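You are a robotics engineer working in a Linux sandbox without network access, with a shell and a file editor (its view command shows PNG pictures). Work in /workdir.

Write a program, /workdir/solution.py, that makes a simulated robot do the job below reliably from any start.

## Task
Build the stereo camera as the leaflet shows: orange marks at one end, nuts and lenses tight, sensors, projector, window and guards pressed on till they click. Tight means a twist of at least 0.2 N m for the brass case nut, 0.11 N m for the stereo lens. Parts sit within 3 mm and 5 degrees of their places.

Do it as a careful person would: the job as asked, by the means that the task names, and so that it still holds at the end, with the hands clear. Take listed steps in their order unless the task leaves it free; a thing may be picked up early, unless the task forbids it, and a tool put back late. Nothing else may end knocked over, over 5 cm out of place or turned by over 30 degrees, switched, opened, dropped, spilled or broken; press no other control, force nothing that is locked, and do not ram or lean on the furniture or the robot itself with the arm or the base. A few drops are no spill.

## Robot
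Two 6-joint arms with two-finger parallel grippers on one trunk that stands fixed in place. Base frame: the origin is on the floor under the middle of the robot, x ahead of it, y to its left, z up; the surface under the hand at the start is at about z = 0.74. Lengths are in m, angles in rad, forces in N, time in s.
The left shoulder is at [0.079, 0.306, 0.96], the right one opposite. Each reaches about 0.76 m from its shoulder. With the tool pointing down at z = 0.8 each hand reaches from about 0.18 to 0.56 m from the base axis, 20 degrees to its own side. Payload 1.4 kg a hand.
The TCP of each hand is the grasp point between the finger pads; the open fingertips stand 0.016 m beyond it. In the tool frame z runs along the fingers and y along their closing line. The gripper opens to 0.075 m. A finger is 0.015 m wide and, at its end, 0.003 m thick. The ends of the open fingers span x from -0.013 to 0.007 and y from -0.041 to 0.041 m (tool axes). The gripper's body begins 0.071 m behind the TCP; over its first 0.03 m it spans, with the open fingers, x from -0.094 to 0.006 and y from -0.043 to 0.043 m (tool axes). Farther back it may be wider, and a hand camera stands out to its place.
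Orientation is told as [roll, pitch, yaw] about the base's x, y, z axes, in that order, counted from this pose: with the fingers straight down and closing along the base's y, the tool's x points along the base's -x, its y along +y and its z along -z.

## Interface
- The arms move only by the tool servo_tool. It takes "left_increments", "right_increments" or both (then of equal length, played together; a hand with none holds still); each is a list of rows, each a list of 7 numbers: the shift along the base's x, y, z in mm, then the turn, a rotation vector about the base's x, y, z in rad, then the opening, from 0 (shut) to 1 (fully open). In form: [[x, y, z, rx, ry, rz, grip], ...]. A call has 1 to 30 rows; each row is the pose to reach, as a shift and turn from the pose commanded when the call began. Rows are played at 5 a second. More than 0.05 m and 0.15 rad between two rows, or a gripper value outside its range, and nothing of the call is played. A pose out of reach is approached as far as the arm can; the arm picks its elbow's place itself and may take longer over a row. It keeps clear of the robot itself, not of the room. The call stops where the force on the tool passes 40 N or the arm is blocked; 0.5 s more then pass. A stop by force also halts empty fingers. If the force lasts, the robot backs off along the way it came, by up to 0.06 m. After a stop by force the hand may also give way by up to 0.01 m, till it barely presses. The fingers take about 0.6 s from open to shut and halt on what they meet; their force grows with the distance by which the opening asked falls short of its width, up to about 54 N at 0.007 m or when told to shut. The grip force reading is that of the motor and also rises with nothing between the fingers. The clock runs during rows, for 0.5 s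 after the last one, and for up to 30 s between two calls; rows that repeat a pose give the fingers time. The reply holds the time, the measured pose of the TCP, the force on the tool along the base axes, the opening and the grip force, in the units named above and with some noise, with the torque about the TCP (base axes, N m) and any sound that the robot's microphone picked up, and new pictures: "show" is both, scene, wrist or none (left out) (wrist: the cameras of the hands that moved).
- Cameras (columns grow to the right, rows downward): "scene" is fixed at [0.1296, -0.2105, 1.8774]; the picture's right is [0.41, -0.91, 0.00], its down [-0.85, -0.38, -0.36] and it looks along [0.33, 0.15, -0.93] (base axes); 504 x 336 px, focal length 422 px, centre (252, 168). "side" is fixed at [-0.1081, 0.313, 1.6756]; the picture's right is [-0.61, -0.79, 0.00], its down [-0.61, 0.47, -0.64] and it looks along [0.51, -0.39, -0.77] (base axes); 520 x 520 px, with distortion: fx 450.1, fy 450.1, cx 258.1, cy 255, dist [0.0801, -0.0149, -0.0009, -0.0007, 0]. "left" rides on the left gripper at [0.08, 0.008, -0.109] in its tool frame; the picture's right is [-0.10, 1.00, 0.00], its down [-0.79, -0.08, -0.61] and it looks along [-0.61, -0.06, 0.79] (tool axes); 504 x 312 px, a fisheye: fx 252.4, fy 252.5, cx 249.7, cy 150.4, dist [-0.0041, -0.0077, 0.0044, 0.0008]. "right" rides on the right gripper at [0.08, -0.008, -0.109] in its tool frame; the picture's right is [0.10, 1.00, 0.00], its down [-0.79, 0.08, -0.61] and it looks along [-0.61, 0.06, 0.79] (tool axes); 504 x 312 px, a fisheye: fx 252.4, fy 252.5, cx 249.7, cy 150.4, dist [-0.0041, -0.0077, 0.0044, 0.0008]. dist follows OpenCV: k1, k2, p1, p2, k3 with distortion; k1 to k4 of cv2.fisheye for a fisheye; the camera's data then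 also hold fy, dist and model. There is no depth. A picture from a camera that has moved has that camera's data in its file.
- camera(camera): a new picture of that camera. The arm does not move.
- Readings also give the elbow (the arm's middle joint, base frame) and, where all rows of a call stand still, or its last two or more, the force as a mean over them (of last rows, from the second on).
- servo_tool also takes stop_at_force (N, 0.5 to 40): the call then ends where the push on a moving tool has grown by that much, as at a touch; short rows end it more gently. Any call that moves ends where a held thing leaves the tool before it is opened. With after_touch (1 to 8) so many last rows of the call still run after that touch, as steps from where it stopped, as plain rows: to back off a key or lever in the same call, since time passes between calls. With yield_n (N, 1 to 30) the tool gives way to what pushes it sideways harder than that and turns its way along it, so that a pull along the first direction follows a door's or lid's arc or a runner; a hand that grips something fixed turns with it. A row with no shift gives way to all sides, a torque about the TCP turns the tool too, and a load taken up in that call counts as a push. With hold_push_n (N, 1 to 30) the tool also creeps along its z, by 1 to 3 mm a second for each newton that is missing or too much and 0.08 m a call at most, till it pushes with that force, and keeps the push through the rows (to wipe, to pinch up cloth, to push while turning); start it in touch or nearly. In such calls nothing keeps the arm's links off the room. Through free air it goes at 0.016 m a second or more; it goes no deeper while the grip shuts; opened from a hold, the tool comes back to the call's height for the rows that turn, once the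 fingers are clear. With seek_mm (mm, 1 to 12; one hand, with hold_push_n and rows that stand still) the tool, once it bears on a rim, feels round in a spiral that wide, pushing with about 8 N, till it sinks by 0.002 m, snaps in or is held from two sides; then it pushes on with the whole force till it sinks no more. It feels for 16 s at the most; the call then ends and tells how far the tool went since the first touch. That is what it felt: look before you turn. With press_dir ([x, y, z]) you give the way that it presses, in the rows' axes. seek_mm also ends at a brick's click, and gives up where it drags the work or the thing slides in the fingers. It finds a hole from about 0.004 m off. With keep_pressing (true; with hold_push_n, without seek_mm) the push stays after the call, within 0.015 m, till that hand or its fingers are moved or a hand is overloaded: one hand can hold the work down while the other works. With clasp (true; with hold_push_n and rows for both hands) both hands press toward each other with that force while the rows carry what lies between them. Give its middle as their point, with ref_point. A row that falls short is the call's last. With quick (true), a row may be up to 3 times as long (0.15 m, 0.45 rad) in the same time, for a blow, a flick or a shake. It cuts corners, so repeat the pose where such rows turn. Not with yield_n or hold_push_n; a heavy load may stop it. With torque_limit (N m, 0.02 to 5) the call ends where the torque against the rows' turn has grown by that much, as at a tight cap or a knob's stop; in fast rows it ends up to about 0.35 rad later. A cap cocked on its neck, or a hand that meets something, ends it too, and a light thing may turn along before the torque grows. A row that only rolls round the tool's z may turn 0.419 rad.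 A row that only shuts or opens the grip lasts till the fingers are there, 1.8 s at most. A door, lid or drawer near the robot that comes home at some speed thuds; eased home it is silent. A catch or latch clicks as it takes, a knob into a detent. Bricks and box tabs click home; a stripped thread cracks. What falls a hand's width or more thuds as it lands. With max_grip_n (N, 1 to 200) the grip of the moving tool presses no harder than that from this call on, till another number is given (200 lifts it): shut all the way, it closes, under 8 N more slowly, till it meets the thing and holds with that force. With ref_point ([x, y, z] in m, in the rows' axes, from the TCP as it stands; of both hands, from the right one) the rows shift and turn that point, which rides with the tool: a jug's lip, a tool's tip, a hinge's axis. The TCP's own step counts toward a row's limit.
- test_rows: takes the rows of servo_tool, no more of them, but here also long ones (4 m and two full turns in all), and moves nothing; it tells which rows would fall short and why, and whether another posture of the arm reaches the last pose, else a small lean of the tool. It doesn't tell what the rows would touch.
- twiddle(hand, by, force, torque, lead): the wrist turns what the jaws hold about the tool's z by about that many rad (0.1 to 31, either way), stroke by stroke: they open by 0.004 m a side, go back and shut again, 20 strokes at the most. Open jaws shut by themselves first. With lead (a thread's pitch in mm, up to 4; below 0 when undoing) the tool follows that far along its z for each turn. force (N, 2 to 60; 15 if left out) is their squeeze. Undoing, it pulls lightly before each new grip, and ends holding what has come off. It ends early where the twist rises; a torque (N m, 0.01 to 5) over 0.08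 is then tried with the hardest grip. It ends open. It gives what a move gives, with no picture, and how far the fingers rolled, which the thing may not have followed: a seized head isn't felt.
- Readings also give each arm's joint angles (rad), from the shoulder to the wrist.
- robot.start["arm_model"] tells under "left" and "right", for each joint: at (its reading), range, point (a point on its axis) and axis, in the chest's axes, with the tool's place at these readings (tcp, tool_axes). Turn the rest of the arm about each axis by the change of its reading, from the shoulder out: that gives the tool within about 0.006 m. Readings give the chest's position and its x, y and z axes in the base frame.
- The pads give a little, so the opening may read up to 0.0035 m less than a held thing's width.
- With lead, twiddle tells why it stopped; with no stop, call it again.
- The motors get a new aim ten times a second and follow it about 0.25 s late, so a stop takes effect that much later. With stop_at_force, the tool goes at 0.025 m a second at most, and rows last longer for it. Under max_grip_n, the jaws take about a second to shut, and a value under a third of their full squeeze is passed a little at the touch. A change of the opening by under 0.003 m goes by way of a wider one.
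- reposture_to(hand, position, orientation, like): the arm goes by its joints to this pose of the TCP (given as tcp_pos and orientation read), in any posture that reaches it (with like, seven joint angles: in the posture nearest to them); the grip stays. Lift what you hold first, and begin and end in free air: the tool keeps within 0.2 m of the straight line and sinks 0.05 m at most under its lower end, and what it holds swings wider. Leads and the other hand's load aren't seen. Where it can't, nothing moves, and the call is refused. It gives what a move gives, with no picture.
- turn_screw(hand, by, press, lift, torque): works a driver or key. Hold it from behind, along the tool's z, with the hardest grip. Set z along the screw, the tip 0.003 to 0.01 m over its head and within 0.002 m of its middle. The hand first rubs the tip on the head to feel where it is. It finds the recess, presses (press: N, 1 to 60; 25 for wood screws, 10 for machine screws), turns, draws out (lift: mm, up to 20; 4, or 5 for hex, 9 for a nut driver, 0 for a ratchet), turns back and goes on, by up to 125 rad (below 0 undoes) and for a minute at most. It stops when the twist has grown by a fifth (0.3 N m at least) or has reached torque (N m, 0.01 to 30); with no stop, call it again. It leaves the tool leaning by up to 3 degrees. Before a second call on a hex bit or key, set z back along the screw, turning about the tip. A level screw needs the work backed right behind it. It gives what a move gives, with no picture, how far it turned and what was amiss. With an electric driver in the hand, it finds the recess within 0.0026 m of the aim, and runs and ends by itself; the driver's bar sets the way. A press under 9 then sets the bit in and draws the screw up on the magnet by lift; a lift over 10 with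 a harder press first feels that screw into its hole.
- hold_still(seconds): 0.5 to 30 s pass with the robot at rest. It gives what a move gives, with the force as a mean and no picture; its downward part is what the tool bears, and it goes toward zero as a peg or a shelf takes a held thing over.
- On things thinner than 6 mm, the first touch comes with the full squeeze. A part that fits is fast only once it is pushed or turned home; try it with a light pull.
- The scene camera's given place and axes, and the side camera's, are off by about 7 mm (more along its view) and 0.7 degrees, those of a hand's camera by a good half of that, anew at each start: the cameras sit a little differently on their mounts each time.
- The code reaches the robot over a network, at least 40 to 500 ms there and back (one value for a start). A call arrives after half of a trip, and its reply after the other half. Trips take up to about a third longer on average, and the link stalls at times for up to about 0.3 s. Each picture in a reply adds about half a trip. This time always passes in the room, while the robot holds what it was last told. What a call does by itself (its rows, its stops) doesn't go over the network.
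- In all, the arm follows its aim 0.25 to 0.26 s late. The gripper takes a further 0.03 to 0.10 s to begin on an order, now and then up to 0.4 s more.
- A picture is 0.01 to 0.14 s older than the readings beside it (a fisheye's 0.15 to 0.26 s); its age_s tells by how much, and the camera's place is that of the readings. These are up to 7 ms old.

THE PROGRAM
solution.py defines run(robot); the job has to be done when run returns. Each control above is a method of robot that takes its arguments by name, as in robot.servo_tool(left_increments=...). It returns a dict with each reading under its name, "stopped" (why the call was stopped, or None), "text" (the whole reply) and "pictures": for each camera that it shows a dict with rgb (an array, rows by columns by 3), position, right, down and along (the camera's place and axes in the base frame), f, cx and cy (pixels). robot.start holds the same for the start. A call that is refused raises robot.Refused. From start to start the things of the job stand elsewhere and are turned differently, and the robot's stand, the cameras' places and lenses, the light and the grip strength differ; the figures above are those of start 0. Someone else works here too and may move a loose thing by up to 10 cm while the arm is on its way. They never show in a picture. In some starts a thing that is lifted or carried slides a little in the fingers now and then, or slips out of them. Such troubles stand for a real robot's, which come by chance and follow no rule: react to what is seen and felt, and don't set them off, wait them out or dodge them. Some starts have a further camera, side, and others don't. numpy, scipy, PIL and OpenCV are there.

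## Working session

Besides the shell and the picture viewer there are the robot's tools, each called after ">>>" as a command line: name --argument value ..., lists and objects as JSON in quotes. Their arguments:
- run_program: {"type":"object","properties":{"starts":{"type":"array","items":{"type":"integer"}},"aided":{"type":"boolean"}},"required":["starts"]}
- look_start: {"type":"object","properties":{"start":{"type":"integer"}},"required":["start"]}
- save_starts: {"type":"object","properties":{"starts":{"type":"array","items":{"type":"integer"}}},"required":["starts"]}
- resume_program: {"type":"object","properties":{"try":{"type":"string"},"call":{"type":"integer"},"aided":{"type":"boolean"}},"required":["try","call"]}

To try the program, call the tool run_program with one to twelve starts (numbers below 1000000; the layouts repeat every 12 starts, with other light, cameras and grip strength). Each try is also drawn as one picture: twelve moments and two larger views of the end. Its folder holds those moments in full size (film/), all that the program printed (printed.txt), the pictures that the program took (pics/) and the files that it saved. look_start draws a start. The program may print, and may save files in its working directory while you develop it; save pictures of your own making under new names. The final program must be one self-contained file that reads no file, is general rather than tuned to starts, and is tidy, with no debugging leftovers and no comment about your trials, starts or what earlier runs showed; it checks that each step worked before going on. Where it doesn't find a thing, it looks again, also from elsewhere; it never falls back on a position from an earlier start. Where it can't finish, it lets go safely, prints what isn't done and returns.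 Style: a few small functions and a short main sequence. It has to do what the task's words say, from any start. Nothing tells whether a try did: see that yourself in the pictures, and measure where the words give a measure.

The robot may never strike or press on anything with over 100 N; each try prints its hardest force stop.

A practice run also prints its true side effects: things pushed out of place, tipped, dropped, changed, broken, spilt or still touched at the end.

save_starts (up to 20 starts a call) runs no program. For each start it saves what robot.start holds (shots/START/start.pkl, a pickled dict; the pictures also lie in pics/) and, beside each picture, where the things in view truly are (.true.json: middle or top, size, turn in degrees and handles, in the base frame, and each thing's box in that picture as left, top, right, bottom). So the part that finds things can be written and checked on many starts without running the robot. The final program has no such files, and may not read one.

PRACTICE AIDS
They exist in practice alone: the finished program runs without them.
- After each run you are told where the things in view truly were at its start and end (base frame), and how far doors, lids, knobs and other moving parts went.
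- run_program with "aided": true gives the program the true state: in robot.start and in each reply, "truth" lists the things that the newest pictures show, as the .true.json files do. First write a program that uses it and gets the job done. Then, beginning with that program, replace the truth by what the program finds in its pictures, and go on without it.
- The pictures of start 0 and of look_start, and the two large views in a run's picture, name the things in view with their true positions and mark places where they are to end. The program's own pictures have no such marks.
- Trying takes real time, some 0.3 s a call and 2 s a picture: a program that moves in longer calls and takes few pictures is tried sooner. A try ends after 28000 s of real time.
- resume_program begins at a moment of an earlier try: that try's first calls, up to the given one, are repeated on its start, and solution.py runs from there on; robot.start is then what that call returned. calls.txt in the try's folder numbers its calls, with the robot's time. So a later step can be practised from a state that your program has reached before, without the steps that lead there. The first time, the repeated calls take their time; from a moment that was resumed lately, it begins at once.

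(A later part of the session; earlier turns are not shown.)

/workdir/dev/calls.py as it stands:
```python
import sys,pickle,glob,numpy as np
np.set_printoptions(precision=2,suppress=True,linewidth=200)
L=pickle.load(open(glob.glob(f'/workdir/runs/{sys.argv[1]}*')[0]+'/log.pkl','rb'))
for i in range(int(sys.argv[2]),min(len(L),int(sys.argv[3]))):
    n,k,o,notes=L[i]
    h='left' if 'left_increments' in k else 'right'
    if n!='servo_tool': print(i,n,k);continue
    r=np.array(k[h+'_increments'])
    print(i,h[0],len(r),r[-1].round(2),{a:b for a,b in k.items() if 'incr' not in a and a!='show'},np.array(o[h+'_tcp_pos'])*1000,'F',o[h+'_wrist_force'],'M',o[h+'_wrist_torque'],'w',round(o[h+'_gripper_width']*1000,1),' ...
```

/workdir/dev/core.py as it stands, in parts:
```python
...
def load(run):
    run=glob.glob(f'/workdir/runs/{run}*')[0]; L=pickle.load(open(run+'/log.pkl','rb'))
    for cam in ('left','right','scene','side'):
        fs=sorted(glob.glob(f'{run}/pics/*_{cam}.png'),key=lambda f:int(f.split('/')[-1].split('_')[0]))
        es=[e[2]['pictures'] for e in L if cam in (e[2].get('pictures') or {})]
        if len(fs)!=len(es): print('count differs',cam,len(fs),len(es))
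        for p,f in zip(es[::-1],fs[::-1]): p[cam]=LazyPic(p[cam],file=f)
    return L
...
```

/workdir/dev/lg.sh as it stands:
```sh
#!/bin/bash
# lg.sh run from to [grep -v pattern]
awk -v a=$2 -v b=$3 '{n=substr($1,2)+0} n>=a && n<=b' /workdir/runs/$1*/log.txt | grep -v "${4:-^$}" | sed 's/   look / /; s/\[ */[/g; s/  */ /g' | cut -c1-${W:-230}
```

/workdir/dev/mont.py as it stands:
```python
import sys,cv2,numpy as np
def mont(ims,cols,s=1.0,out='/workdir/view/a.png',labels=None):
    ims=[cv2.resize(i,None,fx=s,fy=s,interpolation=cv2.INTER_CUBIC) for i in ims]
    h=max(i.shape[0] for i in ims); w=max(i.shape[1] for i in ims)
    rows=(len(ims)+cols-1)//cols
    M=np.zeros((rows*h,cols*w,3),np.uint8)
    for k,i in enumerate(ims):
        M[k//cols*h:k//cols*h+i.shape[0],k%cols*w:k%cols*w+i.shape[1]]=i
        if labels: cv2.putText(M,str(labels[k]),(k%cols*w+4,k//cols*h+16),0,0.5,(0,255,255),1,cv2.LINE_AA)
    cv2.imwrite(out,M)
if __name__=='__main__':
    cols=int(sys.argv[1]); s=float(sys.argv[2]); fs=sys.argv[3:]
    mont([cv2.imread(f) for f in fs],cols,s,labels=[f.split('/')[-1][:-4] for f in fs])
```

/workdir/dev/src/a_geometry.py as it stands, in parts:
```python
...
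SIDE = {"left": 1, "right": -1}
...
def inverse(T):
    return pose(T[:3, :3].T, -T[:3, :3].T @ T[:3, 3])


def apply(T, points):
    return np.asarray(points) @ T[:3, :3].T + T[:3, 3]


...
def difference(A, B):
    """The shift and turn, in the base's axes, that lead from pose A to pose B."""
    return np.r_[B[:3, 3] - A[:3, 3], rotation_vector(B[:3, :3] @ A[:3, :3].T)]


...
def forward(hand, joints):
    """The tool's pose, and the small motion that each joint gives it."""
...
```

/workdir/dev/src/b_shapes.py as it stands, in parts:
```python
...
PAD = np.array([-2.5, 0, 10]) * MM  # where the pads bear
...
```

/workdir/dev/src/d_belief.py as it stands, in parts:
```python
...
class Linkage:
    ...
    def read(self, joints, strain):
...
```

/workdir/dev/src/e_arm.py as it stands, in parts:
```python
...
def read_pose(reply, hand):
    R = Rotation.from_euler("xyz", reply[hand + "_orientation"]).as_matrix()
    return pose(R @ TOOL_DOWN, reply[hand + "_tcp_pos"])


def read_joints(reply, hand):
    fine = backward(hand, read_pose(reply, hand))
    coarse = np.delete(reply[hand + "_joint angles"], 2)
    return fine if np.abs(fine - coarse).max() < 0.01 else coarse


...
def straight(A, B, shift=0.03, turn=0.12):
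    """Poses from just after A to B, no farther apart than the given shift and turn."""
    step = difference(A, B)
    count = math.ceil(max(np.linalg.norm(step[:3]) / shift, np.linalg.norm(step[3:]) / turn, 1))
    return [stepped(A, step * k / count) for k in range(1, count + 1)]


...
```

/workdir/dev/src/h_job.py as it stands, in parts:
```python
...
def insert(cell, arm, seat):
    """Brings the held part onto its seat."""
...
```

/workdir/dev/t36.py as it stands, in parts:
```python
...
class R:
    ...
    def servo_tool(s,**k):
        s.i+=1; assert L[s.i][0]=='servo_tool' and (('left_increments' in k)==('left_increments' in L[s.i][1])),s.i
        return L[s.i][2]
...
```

```bash
cd /workdir; cat dev/mk.sh; cat > dev/x_ring.py <<'EOF'


def run(robot):
    np.set_printoptions(precision=1, suppress=True, linewidth=200)
    h = 'right'
    cmd = read_pose(robot.start, h)
    def go(T, rest=3):
        nonlocal cmd
        rows = straight(cmd, T, 0.02, 0.1) + [T] * rest
        steps = [difference(cmd, r) * [1000, 1000, 1000, 1, 1, 1] for r in rows]
        o = robot.servo_tool(right_increments=[[*s.tolist(), 0.5] for s in steps], show='none'); cmd = T
        return o
    def watch(o, tag):
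        js = [read_joints(o, h)]; ps = [o[h + '_tcp_pos']]; ts = [o['clock']]
        for _ in range(7):
            o = robot.hold_still(seconds=0.5); js.append(read_joints(o, h)); ps.append(o[h + '_tcp_pos']); ts.append(o['clock'])
        js = np.array(js); ps = np.array(ps) * 1000
        print(tag, 'J', js.mean(0).round(2).tolist(), 'ptp mrad', np.ptp(js, axis=0) * 1000, 'z', ps[:, 2] - ps[:, 2].mean(), 'dt %.2f' % np.diff(ts).mean())
    J0 = np.array([0.29, 1.12, 0.70, 1.07, 0.97, -1.24])
    for sway, roll in ((0.97, -1.24), (1.57, 0.0)):
        for elbow in (0.6, 0.7, 0.8, 0.9, 1.0, 1.15):
            J = J0.copy(); J[2] = elbow; J[1] = 1.05 - 0.55 * (elbow - 0.7); J[3] = math.pi - 0.25 - J[1] - J[2]; J[4] = sway; J[5] = roll
            J[3] = min(J[3], 1.3)
            watch(go(forward(h, J)[0]), '')
EOF
cat dev/src/a_geometry.py dev/src/b_shapes.py dev/src/c_vision.py dev/src/d_belief.py dev/src/e_arm.py dev/x_ring.py > solution.py
```

```text
#!/bin/bash
cd /workdir; cat dev/src/[a-y]_*.py dev/dbg.py "$@" > solution.py; python -c "import ast;ast.parse(open('solution.py').read())"
```

>>> resume_program --try "021_start79" --call 313

```text
start 79: the program ran to its end; ended at 891 s after 96 calls; force stops 0; side effects: none; picture: runs/022_start79/film.png
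truly, at the start (base frame, m): main circuit board middle [0.691, 0.04, 0.749], turned -104.0 degrees; white spacer middle [0.385, 0.367, 0.75], turned -57.0 degrees; white spacer middle [0.425, 0.143, 0.75], turned 144.0 degrees; camera shell middle [0.712, -0.324, 0.759], turned -82.0 degrees; image sensor middle [0.544, 0.205, 0.748], turned -127.0 degrees; image sensor middle [0.554, 0.34, 0.748], turned -131.0 degrees; pattern projector middle [0.504, 0.286, 0.75], turned 74.0 degrees; projector window middle [0.379, -0.06, 0.748], turned -11.0 degrees; brass case nut middle [0.413, 0.308, 0.747], turned -98.0 degrees; stereo lens middle [0.491, -0.204, 0.76], turned -171.0 degrees; lens guard middle [0.593, -0.261, 0.764], turned 129.0 degrees; brass case nut middle [0.535, 0.482, 0.747], turned 10.0 degrees; stereo lens middle [0.418, -0.227, 0.76], turned -24.0 degrees; lens guard middle [0.473, -0.321, 0.764], turned -97.0 degrees; camera back plate middle [0.575, 0.03, 0.773], turned -90.0 degrees
truly, at the end (base frame, m): main circuit board middle [0.574, 0.031, 0.766], turned -90.0 degrees; white spacer middle [0.574, -0.086, 0.769], turned -105.0 degrees; white spacer middle [0.574, 0.146, 0.769], turned 149.0 degrees; camera shell middle [0.575, 0.03, 0.773], turned -90.0 degrees; image sensor middle [0.574, -0.031, 0.767], turned -89.0 degrees; image sensor middle [0.574, 0.093, 0.767], turned 180.0 degrees; pattern projector middle [0.574, 0.031, 0.768], turned -1.0 degrees; projector window middle [0.379, -0.06, 0.748], turned -11.0 degrees; brass case nut middle [0.574, 0.146, 0.791], turned -143.0 degrees; stereo lens middle [0.491, -0.204, 0.76], turned -171.0 degrees; lens guard middle [0.593, -0.261, 0.764], turned 129.0 degrees; brass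 case nut middle [0.575, -0.086, 0.797], turned -52.0 degrees; stereo lens middle [0.418, -0.227, 0.76], turned -24.0 degrees; lens guard middle [0.473, -0.321, 0.764], turned -97.0 degrees; camera back plate middle [0.575, 0.03, 0.773], turned -90.0 degrees; leaflet middle [0.888, 0.029, 0.873], turned -86.0 degrees
 J [0.29, 1.1, 0.62, 1.18, 0.97, -1.24] ptp mrad [0.3 1.9 4.1 2.4 0.1 0.3] z [ 0.1 -0.  -0.  -0.  -0.  -0.  -0.  -0. ] dt 1.16
 J [0.29, 1.05, 0.7, 1.14, 0.97, -1.24] ptp mrad [0.2 4.3 8.1 6.1 0.7 1.5] z [ 0.   0.   0.   0.  -0.1 -0.1 -0.1 -0.1] dt 1.16
 J [0.29, 1.0, 0.8, 1.1, 0.97, -1.24] ptp mrad [0.2 3.5 6.9 5.8 0.7 1.5] z [ 0.1  0.1  0.1 -0.  -0.  -0.  -0.  -0.1] dt 1.16
 J [0.29, 0.95, 0.89, 1.06, 0.97, -1.24] ptp mrad [0.1 0.6 1.1 0.6 0.  0.1] z [0. 0. 0. 0. 0. 0. 0. 0.] dt 1.16
 J [0.29, 0.89, 1.0, 1.01, 0.97, -1.24] ptp mrad [0.6 1.7 3.3 2.7 1.8 1.1] z [-0.1 -0.1 -0.1 -0.1  0.   0.   0.   0. ] dt 1.16
 J [0.29, 0.8, 1.16, 0.93, 0.97, -1.24] ptp mrad [0.3 0.6 0.7 0.6 0.1 0.3] z [-0.2 -0.1  0.   0.   0.   0.   0.1  0.1] dt 1.16
 J [0.29, 1.08, 0.64, 1.16, 1.56, -0.0] ptp mrad [0.3 3.  7.  4.  0.1 0.3] z [-0.2 -0.1 -0.1  0.   0.   0.1  0.1  0.2] dt 1.16
 J [0.29, 1.06, 0.7, 1.14, 1.56, -0.01] ptp mrad [0.2 0.2 0.5 0.4 0.  0.2] z [-0.  -0.  -0.  -0.  -0.   0.1  0.1  0.1] dt 1.16
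 J [0.29, 1.01, 0.8, 1.1, 1.56, -0.0] ptp mrad [0.  0.  0.8 0.8 0.  0. ] z [-0.1 -0.1 -0.1  0.   0.   0.   0.   0.1] dt 1.14
 J [0.29, 0.94, 0.9, 1.05, 1.56, -0.0] ptp mrad [0.2 0.8 1.4 0.6 0.  0.2] z [0. 0. 0. 0. 0. 0. 0. 0.] dt 1.16
 J [0.29, 0.89, 1.0, 1.01, 1.56, -0.0] ptp mrad [0.2 0.2 0.  0.2 0.  0.2] z [-0.1 -0.1 -0.1  0.   0.   0.   0.   0. ] dt 1.14
 J [0.29, 0.81, 1.15, 0.94, 1.57, 0.0] ptp mrad [0.7 1.1 2.1 1.9 2.4 1.6] z [0. 0. 0. 0. 0. 0. 0. 0.] dt 1.16
```

```bash
cd /workdir; python - <<'EOF'
s=open('dev/x_ring.py').read()
s=s.replace("o = robot.hold_still(seconds=0.5);","o = robot.servo_tool(right_increments=[[0, 0, 0, 0, 0, 0, 0.5]] * (1 + _ % 3), show='none');")
s=s.replace("J[1] = 1.05 - 0.55 * (elbow - 0.7); J[3] = math.pi - 0.25 - J[1] - J[2]","J[1] = 1.12 - 0.55 * (elbow - 0.7); J[3] = math.pi - 0.27 - J[1] - J[2]")
s=s.replace("'dt %.2f' % np.diff(ts).mean()","'F', np.array(o[h + '_wrist_force'])")
open('dev/x_ring.py','w').write(s)
EOF
cat dev/src/a_geometry.py dev/src/b_shapes.py dev/src/c_vision.py dev/src/d_belief.py dev/src/e_arm.py dev/x_ring.py > solution.py
```

```text
(no output)
```

>>> resume_program --try "021_start79" --call 313

```text
start 79: the program ran to its end; ended at 881 s after 96 calls; force stops 0; side effects: none; picture: runs/023_start79/film.png
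truly, at the start (base frame, m): main circuit board middle [0.691, 0.04, 0.749], turned -104.0 degrees; white spacer middle [0.385, 0.367, 0.75], turned -57.0 degrees; white spacer middle [0.425, 0.143, 0.75], turned 144.0 degrees; camera shell middle [0.712, -0.324, 0.759], turned -82.0 degrees; image sensor middle [0.544, 0.205, 0.748], turned -127.0 degrees; image sensor middle [0.554, 0.34, 0.748], turned -131.0 degrees; pattern projector middle [0.504, 0.286, 0.75], turned 74.0 degrees; projector window middle [0.379, -0.06, 0.748], turned -11.0 degrees; brass case nut middle [0.413, 0.308, 0.747], turned -98.0 degrees; stereo lens middle [0.491, -0.204, 0.76], turned -171.0 degrees; lens guard middle [0.593, -0.261, 0.764], turned 129.0 degrees; brass case nut middle [0.535, 0.482, 0.747], turned 10.0 degrees; stereo lens middle [0.418, -0.227, 0.76], turned -24.0 degrees; lens guard middle [0.473, -0.321, 0.764], turned -97.0 degrees; camera back plate middle [0.575, 0.03, 0.773], turned -90.0 degrees
truly, at the end (base frame, m): camera shell middle [0.575, 0.03, 0.773], turned -90.0 degrees; image sensor middle [0.574, -0.031, 0.767], turned -89.0 degrees; image sensor middle [0.574, 0.093, 0.767], turned 180.0 degrees; pattern projector middle [0.574, 0.031, 0.768], turned -1.0 degrees; projector window middle [0.379, -0.06, 0.748], turned -11.0 degrees; brass case nut middle [0.574, 0.146, 0.791], turned -143.0 degrees; stereo lens middle [0.491, -0.204, 0.76], turned -171.0 degrees; lens guard middle [0.593, -0.261, 0.764], turned 129.0 degrees; brass case nut middle [0.575, -0.086, 0.797], turned -52.0 degrees; stereo lens middle [0.418, -0.227, 0.76], turned -24.0 degrees; lens guard middle [0.473, -0.321, 0.764], turned -97.0 degrees; camera back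 plate middle [0.575, 0.03, 0.773], turned -90.0 degrees; leaflet middle [0.888, 0.029, 0.873], turned -86.0 degrees
 J [0.29, 1.17, 0.61, 1.09, 0.97, -1.24] ptp mrad [0.1 1.1 2.5 1.5 0.  0.1] z [ 0.1  0.1 -0.  -0.  -0.  -0.  -0.  -0. ] F [-1.7 -0.8  0.2]
 J [0.29, 1.14, 0.69, 1.06, 0.97, -1.24] ptp mrad [ 0.6  5.9 10.1  6.8  0.8  2. ] z [-0.4  0.   0.   0.   0.   0.   0.   0.2] F [ 4.6  0.9 -0.2]
 J [0.29, 1.08, 0.78, 1.02, 0.97, -1.24] ptp mrad [0.2 2.9 5.5 4.9 1.  1.9] z [ 0.3  0.1  0.   0.  -0.  -0.  -0.1 -0.2] F [8.1 2.4 1.1]
 J [0.29, 1.02, 0.89, 0.97, 0.97, -1.24] ptp mrad [0.1 1.2 2.3 1.2 0.  0.1] z [ 0.   0.   0.  -0.1 -0.1  0.   0.   0. ] F [4.8 0.7 0. ]
 J [0.29, 0.97, 0.99, 0.93, 0.97, -1.24] ptp mrad [0.1 0.6 1.  0.5 0.  0.1] z [-0.  -0.  -0.  -0.  -0.  -0.   0.1  0.1] F [4.4 0.5 0.9]
 J [0.29, 0.88, 1.15, 0.85, 0.97, -1.24] ptp mrad [0.1 0.9 1.7 0.9 0.  0.1] z [0. 0. 0. 0. 0. 0. 0. 0.] F [ 3.5  1.3 -0.1]
 J [0.29, 1.16, 0.63, 1.08, 1.57, 0.0] ptp mrad [ 0.3  2.9 16.   4.6  0.1  0.3] z [-2.4  0.1  0.1  0.2  0.3  0.4  0.5  0.5] F [-10.6  -2.8  -1.5]
 J [0.29, 1.13, 0.69, 1.05, 1.57, 0.0] ptp mrad [0.3 3.  7.3 4.4 0.1 0.2] z [ 0.2  0.1  0.1  0.   0.  -0.1 -0.1 -0.2] F [7.1 1.2 0.6]
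 J [0.29, 1.07, 0.8, 1.01, 1.57, 0.0] ptp mrad [0.2 0.9 2.  1.2 0.  0.2] z [ 0.1  0.1 -0.  -0.  -0.  -0.  -0.  -0. ] F [5.  1.6 0.1]
 J [0.29, 1.02, 0.89, 0.96, 1.57, 0.0] ptp mrad [0.3 1.  1.8 0.9 0.1 0.3] z [0. 0. 0. 0. 0. 0. 0. 0.] F [4.9 1.8 0.5]
 J [0.29, 0.97, 0.99, 0.92, 1.57, 0.0] ptp mrad [0.2 0.2 0.3 0.3 0.  0.2] z [-0.  -0.  -0.  -0.  -0.  -0.  -0.   0.1] F [ 4.   2.3 -0.1]
 J [0.29, 0.88, 1.15, 0.85, 1.57, 0.0] ptp mrad [0.2 2.2 4.3 4.  0.1 0.2] z [0. 0. 0. 0. 0. 0. 0. 0.] F [3.6 0.8 0.1]
```

```bash
cd /workdir; cat > dev/x_ring.py <<'EOF'


def run(robot):
    np.set_printoptions(precision=1, suppress=True, linewidth=200)
    h = 'right'
    def blob(o):
        if not o.get('pictures'): return ''
        im = o['pictures'][h]['rgb'].astype(int)[40:150, 180:330]; m = (im[..., 0] - im[..., 2] > 70) & (im[..., 1] - im[..., 2] > 45)
        y, x = np.nonzero(m); return f"nut {x.mean():.1f} {y.mean():.1f} age {o['pictures'][h].get('age_s')}"
    def rep(tag, o): print(tag, o.get('clock'), np.array(o.get(h + '_tcp_pos', [0])) * 1000, np.delete(o.get(h + '_joint angles', [0] * 7), 2).tolist(), o.get(h + '_wrist_force'), blob(o))
    rep('start', robot.start)
    def mv(r, n): return robot.servo_tool(right_increments=[[*r, 0, 0, 0, 0.44]] * n, show='wrist')
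    for _ in range(5): rep('rest', mv([0, 0, 0], 1))
    for r in ([2.5, .7, 2.4], [-2.4, -.8, -1.4], [10, 5, 10], [-10, -5, -10], [0, 0, 15], [0, 0, -15]):
        rep(str(r), mv(r, 2))
        for _ in range(2): rep('   rest', mv([0, 0, 0], 1))
EOF
cat dev/src/a_geometry.py dev/src/b_shapes.py dev/src/c_vision.py dev/src/d_belief.py dev/src/e_arm.py dev/x_ring.py > solution.py
```

```text
(no output)
```

>>> resume_program --try "021_start79" --call 312

```text
start 79: the program ran to its end; ended at 795 s after 23 calls; force stops 1, the hardest at 40 N; side effects: none; picture: runs/024_start79/film.png
truly, at the start (base frame, m): main circuit board middle [0.691, 0.04, 0.749], turned -104.0 degrees; white spacer middle [0.385, 0.367, 0.75], turned -57.0 degrees; white spacer middle [0.425, 0.143, 0.75], turned 144.0 degrees; camera shell middle [0.712, -0.324, 0.759], turned -82.0 degrees; image sensor middle [0.544, 0.205, 0.748], turned -127.0 degrees; image sensor middle [0.554, 0.34, 0.748], turned -131.0 degrees; pattern projector middle [0.504, 0.286, 0.75], turned 74.0 degrees; projector window middle [0.379, -0.06, 0.748], turned -11.0 degrees; brass case nut middle [0.413, 0.308, 0.747], turned -98.0 degrees; stereo lens middle [0.491, -0.204, 0.76], turned -171.0 degrees; lens guard middle [0.593, -0.261, 0.764], turned 129.0 degrees; brass case nut middle [0.535, 0.482, 0.747], turned 10.0 degrees; stereo lens middle [0.418, -0.227, 0.76], turned -24.0 degrees; lens guard middle [0.473, -0.321, 0.764], turned -97.0 degrees; camera back plate middle [0.575, 0.03, 0.773], turned -90.0 degrees
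truly, at the end (base frame, m): main circuit board middle [0.574, 0.031, 0.766], turned -90.0 degrees; white spacer middle [0.574, -0.086, 0.769], turned -105.0 degrees; white spacer middle [0.574, 0.146, 0.769], turned 149.0 degrees; camera shell middle [0.574, 0.03, 0.773], turned -90.0 degrees; image sensor middle [0.574, -0.031, 0.767], turned -89.0 degrees; image sensor middle [0.574, 0.093, 0.767], turned 180.0 degrees; pattern projector middle [0.574, 0.031, 0.768], turned -1.0 degrees; projector window middle [0.379, -0.06, 0.748], turned -11.0 degrees; brass case nut middle [0.574, 0.146, 0.791], turned -143.0 degrees; stereo lens middle [0.491, -0.204, 0.76], turned -171.0 degrees; lens guard middle [0.593, -0.261, 0.764], turned 129.0 degrees; brass case nut middle [0.575, -0.086, 0.797], turned -53.0 degrees; stereo lens middle [0.418, -0.227, 0.76], turned -24.0 degrees; lens guard middle [0.473, -0.321, 0.764], turned -97.0 degrees; camera back plate middle [0.575, 0.03, 0.773], turned -90.0 degrees; leaflet middle [0.888, 0.029, 0.873], turned -86.0 degrees
7, 1.089, 0.967, -1.246] [-12.1, -2.6, -0.9] nut 72.4 47.0 age 0.186
rest 775.1 [577.5 -88.2 848.2] [0.281, 1.119, 0.677, 1.089, 0.967, -1.246] [-11.7, -2.3, -1.1] nut 72.6 46.8 age 0.18
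rest 776.0 [577.6 -88.1 848.2] [0.281, 1.121, 0.675, 1.089, 0.967, -1.248] [-11.5, -3.3, -1.1] nut 72.8 46.5 age 0.161
[2.5, 0.7, 2.4] 777.2 [578.9 -87.6 846.9] [0.281, 1.154, 0.616, 1.124, 0.967, -1.248] [-11.2, -2.6, -1.2] nut 69.3 51.6 age 0.175
   rest 778.1 [579.  -87.6 847.1] [0.281, 1.154, 0.616, 1.124, 0.967, -1.248] [-11.3, -3.1, -2.1] nut 70.7 49.2 age 0.16
   rest 779.0 [579.1 -87.5 847.2] [0.281, 1.154, 0.616, 1.124, 0.967, -1.248] [-11.9, -2.5, -2.4] nut 71.0 49.6 age 0.187
[-2.4, -0.8, -1.4] 780.2 [578.1 -88.3 842.8] [0.281, 1.152, 0.634, 1.112, 0.967, -1.248] [11.1, 1.6, 0.8] nut 69.1 55.0 age 0.191
   rest 781.1 [578.  -88.4 842.7] [0.281, 1.152, 0.634, 1.112, 0.967, -1.248] [10.2, 2.4, 0.6] nut 69.3 55.3 age 0.172
   rest 782.1 [578.  -88.4 842.7] [0.281, 1.152, 0.634, 1.112, 0.967, -1.248] [10.4, 1.5, 1.4] nut 69.1 55.3 age 0.177
[10, 5, 10] 783.2 [584.7 -86.  852.8] [0.281, 1.258, 0.382, 1.257, 0.965, -1.251] [-26.2, -6.0, -3.9] nut 33.9 68.3 age 0.19
   rest 784.1 [589.1 -84.7 866.1] [0.276, 1.192, 0.475, 1.189, 0.949, -1.255] [-27.8, -7.7, -3.9] nut 33.8 68.5 age 0.161
   rest 785.6 [586.4 -85.9 852. ] [0.274, 1.208, 0.494, 1.178, 0.946, -1.255] [13.7, 3.2, -0.6] nut 68.8 50.4 age 0.175
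[-10, -5, -10] 786.8 [575.5 -90.5 845.8] [0.272, 1.091, 0.745, 1.047, 0.946, -1.257] [14.8, 3.8, 0.8] nut 95.0 30.1 age 0.188
   rest 787.7 [577.3 -89.8 844.2] [0.272, 1.096, 0.745, 1.035, 0.946, -1.257] [15.7, 4.5, -0.1] nut 86.9 40.4 age 0.169
   rest 788.6 [575.6 -90.3 842.1] [0.272, 1.096, 0.754, 1.035, 0.946, -1.257] [15.5, 3.5, -0.7] nut 68.2 55.9 age 0.184
[0, 0, 15] 789.8 [579.1 -89.  866.4] [0.272, 1.073, 0.705, 1.077, 0.946, -1.257] [-0.7, 0.0, -0.8] nut 77.2 28.8 age 0.188
   rest 790.7 [579.5 -89.3 867. ] [0.272, 1.073, 0.705, 1.079, 0.946, -1.257] [3.6, 1.4, -1.2] nut 76.7 29.4 age 0.169
   rest 791.7 [579.5 -89.3 867. ] [0.272, 1.073, 0.705, 1.079, 0.946, -1.257] [2.8, 1.8, -0.4] nut 77.6 29.2 age 0.163
[0, 0, -15] 792.8 [577.6 -90.4 850.9] [0.272, 1.077, 0.759, 1.031, 0.946, -1.257] [7.1, 0.6, -0.5] nut 74.7 43.2 age 0.167
   rest 793.8 [577.6 -90.4 850.9] [0.272, 1.077, 0.759, 1.031, 0.946, -1.257] [5.7, 1.1, 0.3] nut 74.8 43.3 age 0.191
   rest 794.7 [577.6 -90.4 851. ] [0.272, 1.077, 0.759, 1.031, 0.946, -1.257] [5.6, 1.8, 0.5] nut 74.7 43.1 age 0.162
```

```bash
cd /workdir; cat > dev/t43.py <<'EOF'
import sys,glob,re,pickle; sys.path.insert(0,'/workdir/dev')
from core import *
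rows=[]
for d in sorted(glob.glob('/workdir/runs/01[5678]*')+glob.glob('/workdir/runs/021*')):
    try: L=pickle.load(open(d+'/log.pkl','rb'))
    except Exception: continue
    for i,(n,k,o,notes) in enumerate(L):
        if notes.get('where') not in ('screw_down','straddle','try_entry','hover_over','pick_up','is_seated','set_down'): continue
        h=notes['hand']; ms=[m for m in notes.get('matches',[]) if not m['held']]
        ok=[m for m in ms if m['ok'] and m['count']>80]
        if not ok or h+'_joint angles' not in o: continue
        m=ok[0]; first=[x for x in ms if x['kind']==m['kind']][0]
        pad=apply(inverse(m['mount']),PAD)
        e=np.linalg.norm(apply(inverse(first['expected']),pad)-apply(inverse(m['T']),pad))*1000
        if ms[0] is not m and ms[0]['count']>80 and ms[0]['ok']: continue
        rows.append((d[-7:],i,h,np.delete(o[h+'_joint angles'],2),e,notes['where'],bool(k.get('quick'))))
E=np.array([r[3][2] for r in rows]); X=np.array([r[4] for r in rows]); R=np.array([r[0] for r in rows])
for a in np.arange(0.4,1.6,0.1):
    m=(E>=a)&(E<a+.1)&(R!='start79')
    if m.any(): print('elbow %.1f n %d median %.1f p90 %.1f p98 %.1f >5: %d'%(a,m.sum(),np.median(X[m]),np.percentile(X[m],90),np.percentile(X[m],98),(X[m]>5).sum()))
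for run in sorted(set(R)):
    m=(R==run)&(E<0.9)
    if m.sum()>5: print(run,m.sum(),'median %.1f p90 %.1f max %.1f'%(np.median(X[m]),np.percentile(X[m],90),X[m].max()))
EOF
python dev/t43.py
```

```text
elbow 0.4 n 5 median 0.9 p90 12.3 p98 17.6 >5: 1
elbow 0.5 n 26 median 0.5 p90 1.6 p98 65.5 >5: 1
elbow 0.6 n 65 median 0.7 p90 1.1 p98 3.8 >5: 1
elbow 0.7 n 136 median 0.7 p90 1.4 p98 2.3 >5: 0
elbow 0.8 n 261 median 0.6 p90 1.0 p98 1.6 >5: 0
elbow 0.9 n 307 median 0.6 p90 1.2 p98 2.6 >5: 4
elbow 1.0 n 463 median 0.5 p90 1.3 p98 2.8 >5: 2
elbow 1.1 n 285 median 0.6 p90 1.2 p98 5.0 >5: 6
elbow 1.2 n 198 median 0.6 p90 1.2 p98 1.7 >5: 0
elbow 1.3 n 314 median 0.5 p90 1.0 p98 1.4 >5: 2
elbow 1.4 n 282 median 0.5 p90 1.0 p98 1.3 >5: 0
elbow 1.5 n 380 median 0.5 p90 1.0 p98 1.4 >5: 0
elbow 1.6 n 202 median 0.4 p90 0.9 p98 1.2 >5: 1
start61 33 median 0.9 p90 1.5 max 1.9
start63 6 median 0.8 p90 1.5 max 2.2
start64 10 median 0.6 p90 1.4 max 1.5
start65 68 median 0.6 p90 1.1 max 19.0
start66 23 median 0.6 p90 0.8 max 2.3
start67 9 median 0.8 p90 1.0 max 1.1
start68 18 median 0.6 p90 0.9 max 1.0
start69 21 median 0.5 p90 0.8 max 1.1
start70 13 median 0.8 p90 1.2 max 2.3
start71 29 median 0.6 p90 1.1 max 1.5
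start72 6 median 0.9 p90 2.5 max 2.6
start73 35 median 0.7 p90 2.9 max 128.6
start75 11 median 0.5 p90 1.2 max 1.3
start76 7 median 0.9 p90 2.0 max 2.6
start77 58 median 0.5 p90 0.9 max 1.3
start78 54 median 0.6 p90 0.9 max 2.4
start79 76 median 1.3 p90 9.8 max 123.7
start80 24 median 0.4 p90 0.8 max 0.8
start81 16 median 0.7 p90 1.1 max 2.4
start82 14 median 0.5 p90 0.7 max 1.9
start83 35 median 0.6 p90 1.1 max 1.5
```

```bash
cd /workdir; cat > dev/t44.py <<'EOF'
import sys,glob,re,pickle; sys.path.insert(0,'/workdir/dev')
from core import *
import collections
kind=sys.argv[1]; basek,sz={'lens':('shell',32.6),'nut':('plate',44.5),'window':('shell',25.7),'guard':('shell',30.5),'sensor':('board',1.7),'projector':('board',1.7),'spacer':('plate',19.3)}[kind]
rows=[]
for d in sorted(glob.glob('/workdir/runs/01[78]*')+glob.glob('/workdir/runs/021*')):
    try: L=pickle.load(open(d+'/log.pkl','rb'))
    except Exception: continue
    out=[]
    for i,(n,k,o,notes) in enumerate(L):
        if notes.get('where') not in ('try_entry','push_home') or 'truth' not in o: continue
        held=[T for kk,T,par in notes['things'] if kk==kind and par in SIDE]
        if not held: continue
        base=[T for kk,T,par in notes['things'] if kk==basek][0]
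        b=(inverse(base)@held[0])[:3,3]*1000
        c=[t for t in o['truth'] if t['name'].endswith(kind)]
        if not c: continue
        t=min(c,key=lambda t:np.linalg.norm(np.array(t['centre'])-held[0][:3,3]))
        tz=(t['centre'][2]-0.74)*1000
        if b[2]-sz<float(sys.argv[2]): out.append(f"{notes['where'][0]}{b[2]-sz:.1f}/{tz:.0f}")
    print(d[-2:],' '.join(out[:26]))
EOF
python dev/t44.py lens 6.6 | cut -c1-260
```

```text
48 
49 
50 
55 
60 
61 t3.8/69 t3.7/69 t2.1/69 p3.6/70 t4.1/69 t3.9/69 t3.6/69 p3.6/69
62 t3.5/69 p3.4/69
63 
64 
65 t3.4/69 p3.3/69 t3.6/69 p3.4/69
66 
67 
68 t3.5/69 p3.4/69 t3.0/70 p5.0/69 p3.9/70
69 
70 t2.9/69 p2.8/69
71 t3.4/69 p3.5/69 t5.1/71 t5.1/71 t3.1/69 p3.4/69
72 
73 t3.7/69 t3.6/69 p3.6/69 t3.6/69 t3.6/69 t3.7/69 t3.7/69 t3.8/69 t6.0/71 t6.0/71 t5.9/71 t5.9/71 t3.6/69 t3.8/69 t3.7/69 t3.7/69 t3.9/69 t6.0/71 t6.1/71 t5.8/71 t6.0/71 t3.7/69 t3.8/69 t3.6/69 t3.7/69 t3.8/69
74 t4.0/69 t3.2/69 p3.2/69 t3.4/70 p3.4/69
75 t3.7/69 t3.9/69 t3.9/69 t4.0/69 t4.1/69 t6.1/71 t6.2/71 t6.1/71 t6.2/71 t4.2/69 t4.1/69 t4.2/69 t4.1/69 t4.1/69 t4.3/69 t4.5/69 t4.3/69 t4.4/69 t4.3/69 t4.4/69 t4.5/69 t4.5/69 t4.5/69 t6.5/71 t6.2/71 t6.6/71
76 
77 t3.5/69 p3.6/69 t3.4/69 p3.4/69
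78 t3.3/69 p3.4/69 t5.7/72 t5.1/71 t5.3/71 t5.0/71 t4.8/71 t6.4/73 t5.0/71 t5.0/71 t4.6/71 t4.9/71 t6.5/72 t3.0/69 p2.9/69
79 t3.3/71 p3.2/71 t4.9/77 t1.9/74 p2.4/74
80 
81 t3.5/69 p3.4/69 t4.1/70 t3.6/70 t3.3/69 p3.4/69
82 t3.1/69 p3.1/69 t5.1/71 t5.1/71 t3.0/69 p3.0/69
83 t3.6/69 t3.4/69 p3.4/69 t3.3/69 p3.2/69
```

```bash
cd /workdir; for k in "window 7" "sensor 7" "nut 17" "guard 9"; do echo $k; python dev/t44.py $k | awk 'NF>1' | cut -c1-170; done
```

```text
window 7
61 t4.8/52 t5.0/52 t2.9/50 p2.4/49 p2.6/49 p2.7/49 p2.7/49 p2.7/49 t3.1/50 t3.2/50 t3.0/49 t3.0/49 t3.0/49 p3.0/49 p3.0/49 p3.1/49 p3.1/49 p3.2/49 t3.4/50 t3.6/50 t3.6/50
65 t2.2/49 p1.4/48
68 t3.8/52 t3.9/52 t3.9/52 t0.5/48 p0.4/48
71 t3.9/52 t4.0/52 t3.7/52 t0.4/48 p0.3/48
73 t4.0/51 t4.2/51 t3.3/51 t1.3/49 p1.2/48 p1.0/48 p1.2/48 p1.0/48 p1.1/48
74 t4.0/52 t3.4/51 t1.8/49 p0.8/48
77 t2.9/50 p1.5/48 p1.6/48 p1.5/48
78 t0.7/48 p0.6/48
81 t3.7/52 t3.6/52 t3.5/52 t1.5/50 p0.0/48
82 t3.9/52 t4.2/52 t3.9/52 t2.0/50 p0.4/48
83 t3.9/52 t3.7/51 t1.7/49 p0.4/48
sensor 7
49 t6.1/33 t6.0/33 t6.1/33 t6.0/33 t3.9/30 t4.6/31 t3.8/30 t1.6/28 p0.5/27 t5.9/33 t6.2/33 t5.4/32 t0.7/27 p0.4/27
61 t4.6/31 t4.5/31 t2.9/29 p0.5/27 t3.0/29 p0.5/27
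62 t3.3/30 p0.5/27 t3.8/30 t2.1/29 p0.2/27
63 t2.7/29 p0.3/27 t3.6/30 p0.6/27
64 t4.6/31 t3.9/30 t0.4/27 p0.4/27 t1.0/27 p0.8/27
65 t1.9/28 p0.8/27 t4.9/31 t5.0/31 t0.6/27 p0.6/27
66 t4.8/31 t4.5/31 t4.2/31 t1.6/28 p0.4/27 t1.8/28 p0.7/27
67 t4.9/31 t4.5/31 t0.3/27 p0.4/27 t6.2/33 t5.7/32 t0.4/27 p0.5/27
68 t6.1/33 t6.0/33 t1.9/29 p0.3/27 t5.9/32 t5.6/32 t5.3/32 t4.7/31 t4.6/31 t2.0/28 p0.6/27
69 t1.5/28 p0.6/27 t5.2/32 t4.8/31 t3.1/30 p0.5/27
70 t1.4/28 p0.4/27 t5.6/32 t1.7/28 p0.5/27
71 t4.6/31 t1.6/28 p0.1/27 t5.1/32 t1.4/28 p0.4/27
72 t5.0/31 t3.3/29 p0.7/27 t6.1/32 t5.5/32 t2.0/28 p1.0/27
73 t1.0/28 p0.5/27 t1.2/28 p0.9/27
74 t5.3/32 t5.0/31 t1.6/28 p0.6/27 t4.5/31 t4.0/30 t2.6/29 p0.7/27
75 t5.1/32 t4.7/31 t1.6/28 p0.5/27 t5.0/31 t3.7/30 p1.1/27
76 t1.7/28 p0.5/27 t5.2/32 t5.2/32 t0.4/27 p0.5/27
77 t5.0/31 t4.5/31 t1.8/28 p0.7/27 t5.3/32 t4.8/31 t0.8/27 p0.7/27
78 t4.3/31 t3.4/30 p0.3/27 t1.7/28 p0.7/27
79 t0.8/27 p0.5/27 t5.8/32 t4.7/31 t0.7/27 p0.7/27
80 t4.9/31 t4.8/31 t4.3/31 t2.6/29 p0.5/27 t4.7/31 t3.5/30 p0.6/27
81 t5.0/31 t4.1/30 t2.1/28 p0.8/27 t4.7/31 t3.2/29 p0.9/27
82 t1.0/28 p0.3/27 t6.4/33 t0.8/27 p0.9/27
83 t5.5/33 t5.5/33 t4.0/31 t2.1/29 p-0.1/27 t5.8/33 t5.7/33 t4.8/31 t1.4/28 p0.3/27
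nut 17
49 t14.4/66 t11.4/63 p5.6/57 t8.4/60 p5.8/57
61 t7.7/60 p5.4/57 t14.4/65 t9.8/60 p6.8/57
62 t10.1/61 p5.8/57 t9.7/61 p5.7/57
63 t14.8/67 t11.4/63 p5.3/57 t13.8/66 t10.7/62 p5.4/57
64 t11.2/62 p6.2/57 t12.9/64 p5.9/57
65 t8.6/60 p5.6/57 t16.0/67 t11.3/63 p6.0/57
66 t14.1/66 t8.1/60 p5.4/57
68 t9.3/61 p5.4/57 t15.8/67 t15.9/67 t15.7/67 t15.0/67 t14.6/66 t15.7/67 t15.7/67 t15.7/67 t15.7/67 t15.1/67 t15.8/67 t15.7/67 t15.7/67 t15.7/67 t15.0/67 t15.7/67 t15.6/6
69 t15.0/66 t6.7/58 p5.8/57 t16.6/68 t16.7/68 t15.2/66 t13.7/65 t12.9/64 p8.3/59 p6.3/57
70 t13.3/65 p5.8/57 t16.0/67 t14.8/66 t11.5/63 p6.0/58
71 t14.8/66 t13.6/65 p5.8/57 t11.3/63 p5.9/57
73 t9.4/61 p6.0/57 t8.5/60 p5.9/57
74 t13.5/65 p6.2/57 t15.7/67 t15.8/67 t14.9/67 t14.4/67 t15.6/67 t15.7/67 t15.7/67 t15.8/67 t15.9/67 t15.8/67 t15.6/68 t15.6/67 t9.6/61 p6.2/58
75 t11.3/63 p6.1/57 t11.8/63 p6.2/57
77 t10.2/61 p6.2/57 t11.7/63 p6.4/57
78 t10.6/62 p5.7/57 t14.9/66 t14.7/66 t12.8/64 p6.1/58
79 t8.7/60 p5.9/57 t8.6/60 p6.4/58
81 t9.0/60 p5.9/57 t14.4/66 t12.2/64 p6.1/57
82 t10.3/62 p5.8/57 t12.2/63 p6.5/57
83 t10.7/62 p5.9/57 t7.8/59 p6.1/57
guard 9
61 p7.6/76 p7.6/76 p7.8/76 p8.2/76 p0.1/68 p0.4/68
65 p0.3/68 p-0.0/68
68 p-0.0/68 p-0.1/68
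71 p0.3/68 p0.0/68
73 t8.3/76 t8.3/76 t3.3/71 p0.0/68 t2.5/70 p0.3/68
74 t6.3/74 t2.6/71 p0.3/68 t4.9/73 p0.0/68
77 t8.3/76 t1.2/69 p0.1/68 t1.1/69 p0.2/68
78 t1.1/69 p-0.1/68 t7.8/76 t3.4/72 p0.3/68
81 t4.1/72 p0.1/68 t1.9/70 p0.0/68
82 t1.1/69 p0.0/68 t5.9/74 t3.3/71 p1.0/69 p-0.0/68
83 t3.7/71 p0.2/68 t1.0/69 p0.1/68
```

```bash
cd /workdir; python dev/calls.py 021_start73 626 636; python dev/calls.py 021_start77 593 601; python dev/calls.py 021_start83 149 156; W=400 dev/lg.sh 021_start73 622 636 | sed 's/ pla.*\(win\*[^ ]*\).*/ \1/' | cut -c1-190
```

```text
626 l 6 [-10.43   4.99 -12.15   0.02   0.04   0.     0.  ] {} [516.7  79.3 804. ] F [-3.4, -0.2, 8.2] M [0.03, 0.02, 0.01] w 26.5 g 52.2  
627 l 6 [-14.53   6.57 -15.38   0.03   0.06  -0.     0.  ] {} [516.4  79.9 803.2] F [-0.9, 0.7, 12.5] M [0.02, 0.12, 0.0] w 26.5 g 52.1  
628 l 6 [-14.81   7.6  -14.32   0.03   0.06   0.     0.  ] {} [515.8  80.8 801.7] F [-2.2, 0.0, 14.5] M [0.12, 0.07, 0.04] w 26.5 g 52.4  
629 l 6 [-15.22   8.02 -13.17   0.03   0.06   0.     0.  ] {} [514.9  80.8 800.4] F [-0.5, 1.3, 19.0] M [0.06, 0.09, 0.02] w 26.5 g 52.4 snap 
630 l 10 [ 65.79 -32.13  68.82  -0.13  -0.26  -0.     0.  ] {} [518.2  80.6 806.2] F [3.9, -2.2, -0.1] M [0.05, -0.04, 0.02] w 26.5 g 52.2 pop 
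631 l 2 [ 6.04 -1.51  8.16 -0.01 -0.03  0.    0.  ] {} [518.4  80.1 806.5] F [-1.8, 0.1, 1.2] M [0.07, 0.01, 0.0] w 26.5 g 52.0  
632 l 3 [ 0.    0.    0.    0.   -0.    0.    0.42] {} [519.   80.8 806.7] F [-1.7, 1.8, 1.0] M [0.07, -0.01, 0.01] w 31.5 g 0.1  
633 l 6 [ 0.8   0.46 50.18  0.01 -0.    0.    0.42] {} [518.   81.3 848.7] F [-0.9, 0.4, -1.6] M [-0.01, -0.05, -0.01] w 31.5 g 0.2  
634 l 16 [-244.49  342.45   63.89    0.01    0.35    1.02    0.42] {} [275.1 421.  914.1] F [-0.1, -1.1, -1.0] M [0.0, -0.03, 0.0] w 31.5 g 0.1  
635 r 15 [236.08 244.81 -76.59  -0.09  -0.66   0.69   0.77] {} [ 505.3 -185.4  845.7] F [-2.3, -1.5, 0.6] M [-0.02, 0.01, 0.0] w 57.9 g 0.1  
593 l 6 [ -8.42   4.19 -14.07   0.02   0.03   0.     0.  ] {} [521.3  39.3 795.7] F [0.3, 0.8, 4.4] M [0.01, -0.04, 0.01] w 26.3 g 56.9  
594 l 6 [-12.61   7.46 -14.08   0.03   0.05  -0.     0.  ] {} [520.8  39.3 795.4] F [0.7, -1.2, 8.2] M [-0.08, -0.07, -0.02] w 26.3 g 56.6  
595 l 7 [-17.49  10.49 -17.39   0.04   0.07  -0.     0.  ] {} [519.9  39.8 794.5] F [-1.1, 0.5, 11.0] M [0.03, -0.07, -0.03] w 26.3 g 57.4 snap 
596 l 7 [ 42.08 -26.14  47.92  -0.11  -0.17   0.     0.  ] {} [521.7  38.2 796.4] F [-1.1, 1.2, 2.6] M [-0.07, -0.02, -0.04] w 26.3 g 57.3 pop 
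597 l 2 [ 5.68 -4.15  9.16 -0.02 -0.03 -0.    0.  ] {} [521.7  37.9 797.1] F [1.3, -0.4, 0.1] M [-0.01, 0.01, 0.02] w 26.3 g 57.2  
598 l 3 [ 0.   -0.   -0.    0.   -0.   -0.    0.42] {} [521.7  38.1 796.9] F [0.7, 0.6, 0.1] M [0.0, 0.0, 0.01] w 31.5 g 0.0  
599 l 6 [ 0.14  0.26 50.37  0.    0.   -0.    0.42] {} [520.6  39.  842.9] F [0.1, 0.1, 0.0] M [-0.02, -0.01, -0.03] w 31.5 g 0.0  
600 l 17 [-275.16  380.07   72.96    0.02    0.45    1.03    0.42] {} [245.2 416.8 920.4] F [-1.5, -0.8, -0.8] M [0.07, -0.01, 0.04] w 31.5 g 0.0  
149 l 10 [-24.61  14.75 -37.52   0.07   0.11  -0.01   0.  ] {} [515.4  32.1 783.2] F [3.2, -2.7, 2.0] M [0.0, -0.11, 0.03] w 27.3 g 56.6  
150 l 4 [-1.54 -0.56 -4.21 -0.    0.   -0.    0.  ] {} [514.8  31.3 781.5] F [1.5, -1.3, 2.0] M [0.21, -0.02, 0.07] w 27.3 g 57.0 snap 
151 l 4 [14.61 -9.71 19.77 -0.04 -0.07  0.    0.  ] {} [514.9  30.4 782.2] F [0.3, -0.1, 1.7] M [0.13, 0.02, 0.05] w 27.3 g 56.4  
152 l 2 [ 8.74 -5.48 11.32 -0.03 -0.05  0.    0.  ] {} [515.6  31.4 782.4] F [-6.5, 3.5, 1.7] M [-0.04, -0.05, 0.05] w 27.3 g 56.7  
153 l 3 [ 0.    0.   -0.   -0.   -0.   -0.    0.43] {} [515.2  28.6 783.2] F [0.2, 0.4, 0.3] M [-0.02, 0.0, -0.03] w 32.1 g 0.1 pop 
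154 l 6 [ 0.01 -1.44 50.55 -0.01 -0.   -0.    0.43] {} [512.7  30.  829.7] F [0.3, 1.2, -1.4] M [-0.05, -0.03, 0.03] w 32.3 g 0.0  
155 l 11 [-50.92  55.62  -9.87   0.07   0.48   0.18   0.4 ] {} [465.2  84.1 823.6] F [-2.1, 1.1, 0.5] M [0.03, -0.03, -0.02] w 30.5 g 0.2  
#622 1366s try_entry l(0.508 0.087 0.805 y-23 t25) lag[-9.1 5.4 -9.6] F[0.5 0.7 2.6] Mz-0.01 w26.5 window B[0.7 2.6 43.8 y6.5 t0.9]T[1 2 42 y102 t3] win*57/31
#623 1369s try_entry l(0.506 0.089 0.804 y-36 t24) lag[-8.7 2.9 -8.6] F[-0.7 0.9 2.3] Mz0.03 w26.5 window B[-0.2 -0.0 42.9 y-6.8 t0.5]T[0 -1 42 y89 t3] win*81/43
#624 1371s try_entry l(0.506 0.089 0.802 y-30 t25) lag[-8.2 4.7 -7. ] F[0. 0.7 2.5] Mz-0.08 w26.5 window B[-0.4 0.2 40.9 y-0.7 t0.5]T[0 0 40 y95 t3] win*73/41
#624 1371s entry True [0. 0.] 3
#625 1373s push_home l(0.506 0.089 0.802 y-30 t25) lag[-15.5 7.3 -20.6] F[-3.6 0.6 4.9] Mz0.03 w26.5 window B[-0.5 0.4 40.8 y-0.7 t0.3]T[0 0 40 y95 t3] win*85/46
#626 1375s push_home l(0.507 0.089 0.801 y-30 t25) lag[-25.7 12.7 -31.7] F[-3.4 -0.2 8.2] Mz0.01 w26.5 window B[-0.3 0.7 40.7 y-0.7 t0.3]T[0 0 40 y95 t2] win*87/47
#627 1377s push_home l(0.506 0.089 0.802 y-30 t25) lag[-39.9 18.7 -46.2] F[-0.9 0.7 12.5] Mz0.00 w26.5 window B[-0.4 0.5 40.8 y-0.7 t0.2]T[0 0 40 y95 t2] win*80/43
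#628 1379s push_home l(0.506 0.089 0.801 y-30 t24) lag[-54.1 25.4 -59.1] F[-2.2 0. 14.5] Mz0.04 w26.5 window B[-0.5 0.4 40.6 y-0.6 t0.2]T[0 0 40 y95 t2] win*89/48
#629 1381s !! None heard: snap
#629 1381s push_home l(0.506 0.089 0.802 y-30 t24) lag[-68.5 33.4 -70.9] F[-0.5 1.3 19. ] Mz0.02 w26.5 window B[-0.4 0.2 40.7 y-0.6 t0.2]T[0 0 40 y94 t1] win*81/44
#630 1384s !! None heard: pop
#630 1384s home True click
#633 1388s is_seated l(0.506 0.090 0.844 y-30 t24) lag[1.1 -0.3 7.9] F[-0.9 0.4 -1.6] Mz-0.01 w31.5 window B[-1.1 -0.3 40.2 y0.0 t5.3]T[0 0 40 y94 t0] pla85/83 she90/243 len90/137 len78/73 w
#633 1388s SEATED True window B[-0.4 0.3 39.6 y0.1 t0.1]T[0 0 40 y94 t0]
#633 1388s PICK guard B[260.3 -11.6 0.3 y101.9 t0.0]T[260 -13 0 y171 t0] right merit 0.85 grip x0
#635 1396s scan_long r(0.497 -0.183 0.839 y12 t43) lag[-0.7 3.3 -3.1] F[-2.3 -1.5 0.6] Mz0.00 w57.9 guard B[260.1 -11.6 0.3 y102.1 t0.0]T[260 -13 0 y171 t0] pla95/211 she91/224 gua87/213 gua
#636 1399s straddle r(0.500 -0.181 0.821 y12 t44) lag[-3.9 3.1 -4.4] F[-1.3 -0.2 0.3] Mz-0.04 w57.9 guard B[260.1 -11.6 0.3 y102.1 t0.0]T[260 -13 0 y171 t0] pla89/186 she94/202 gua83/232 nut
```

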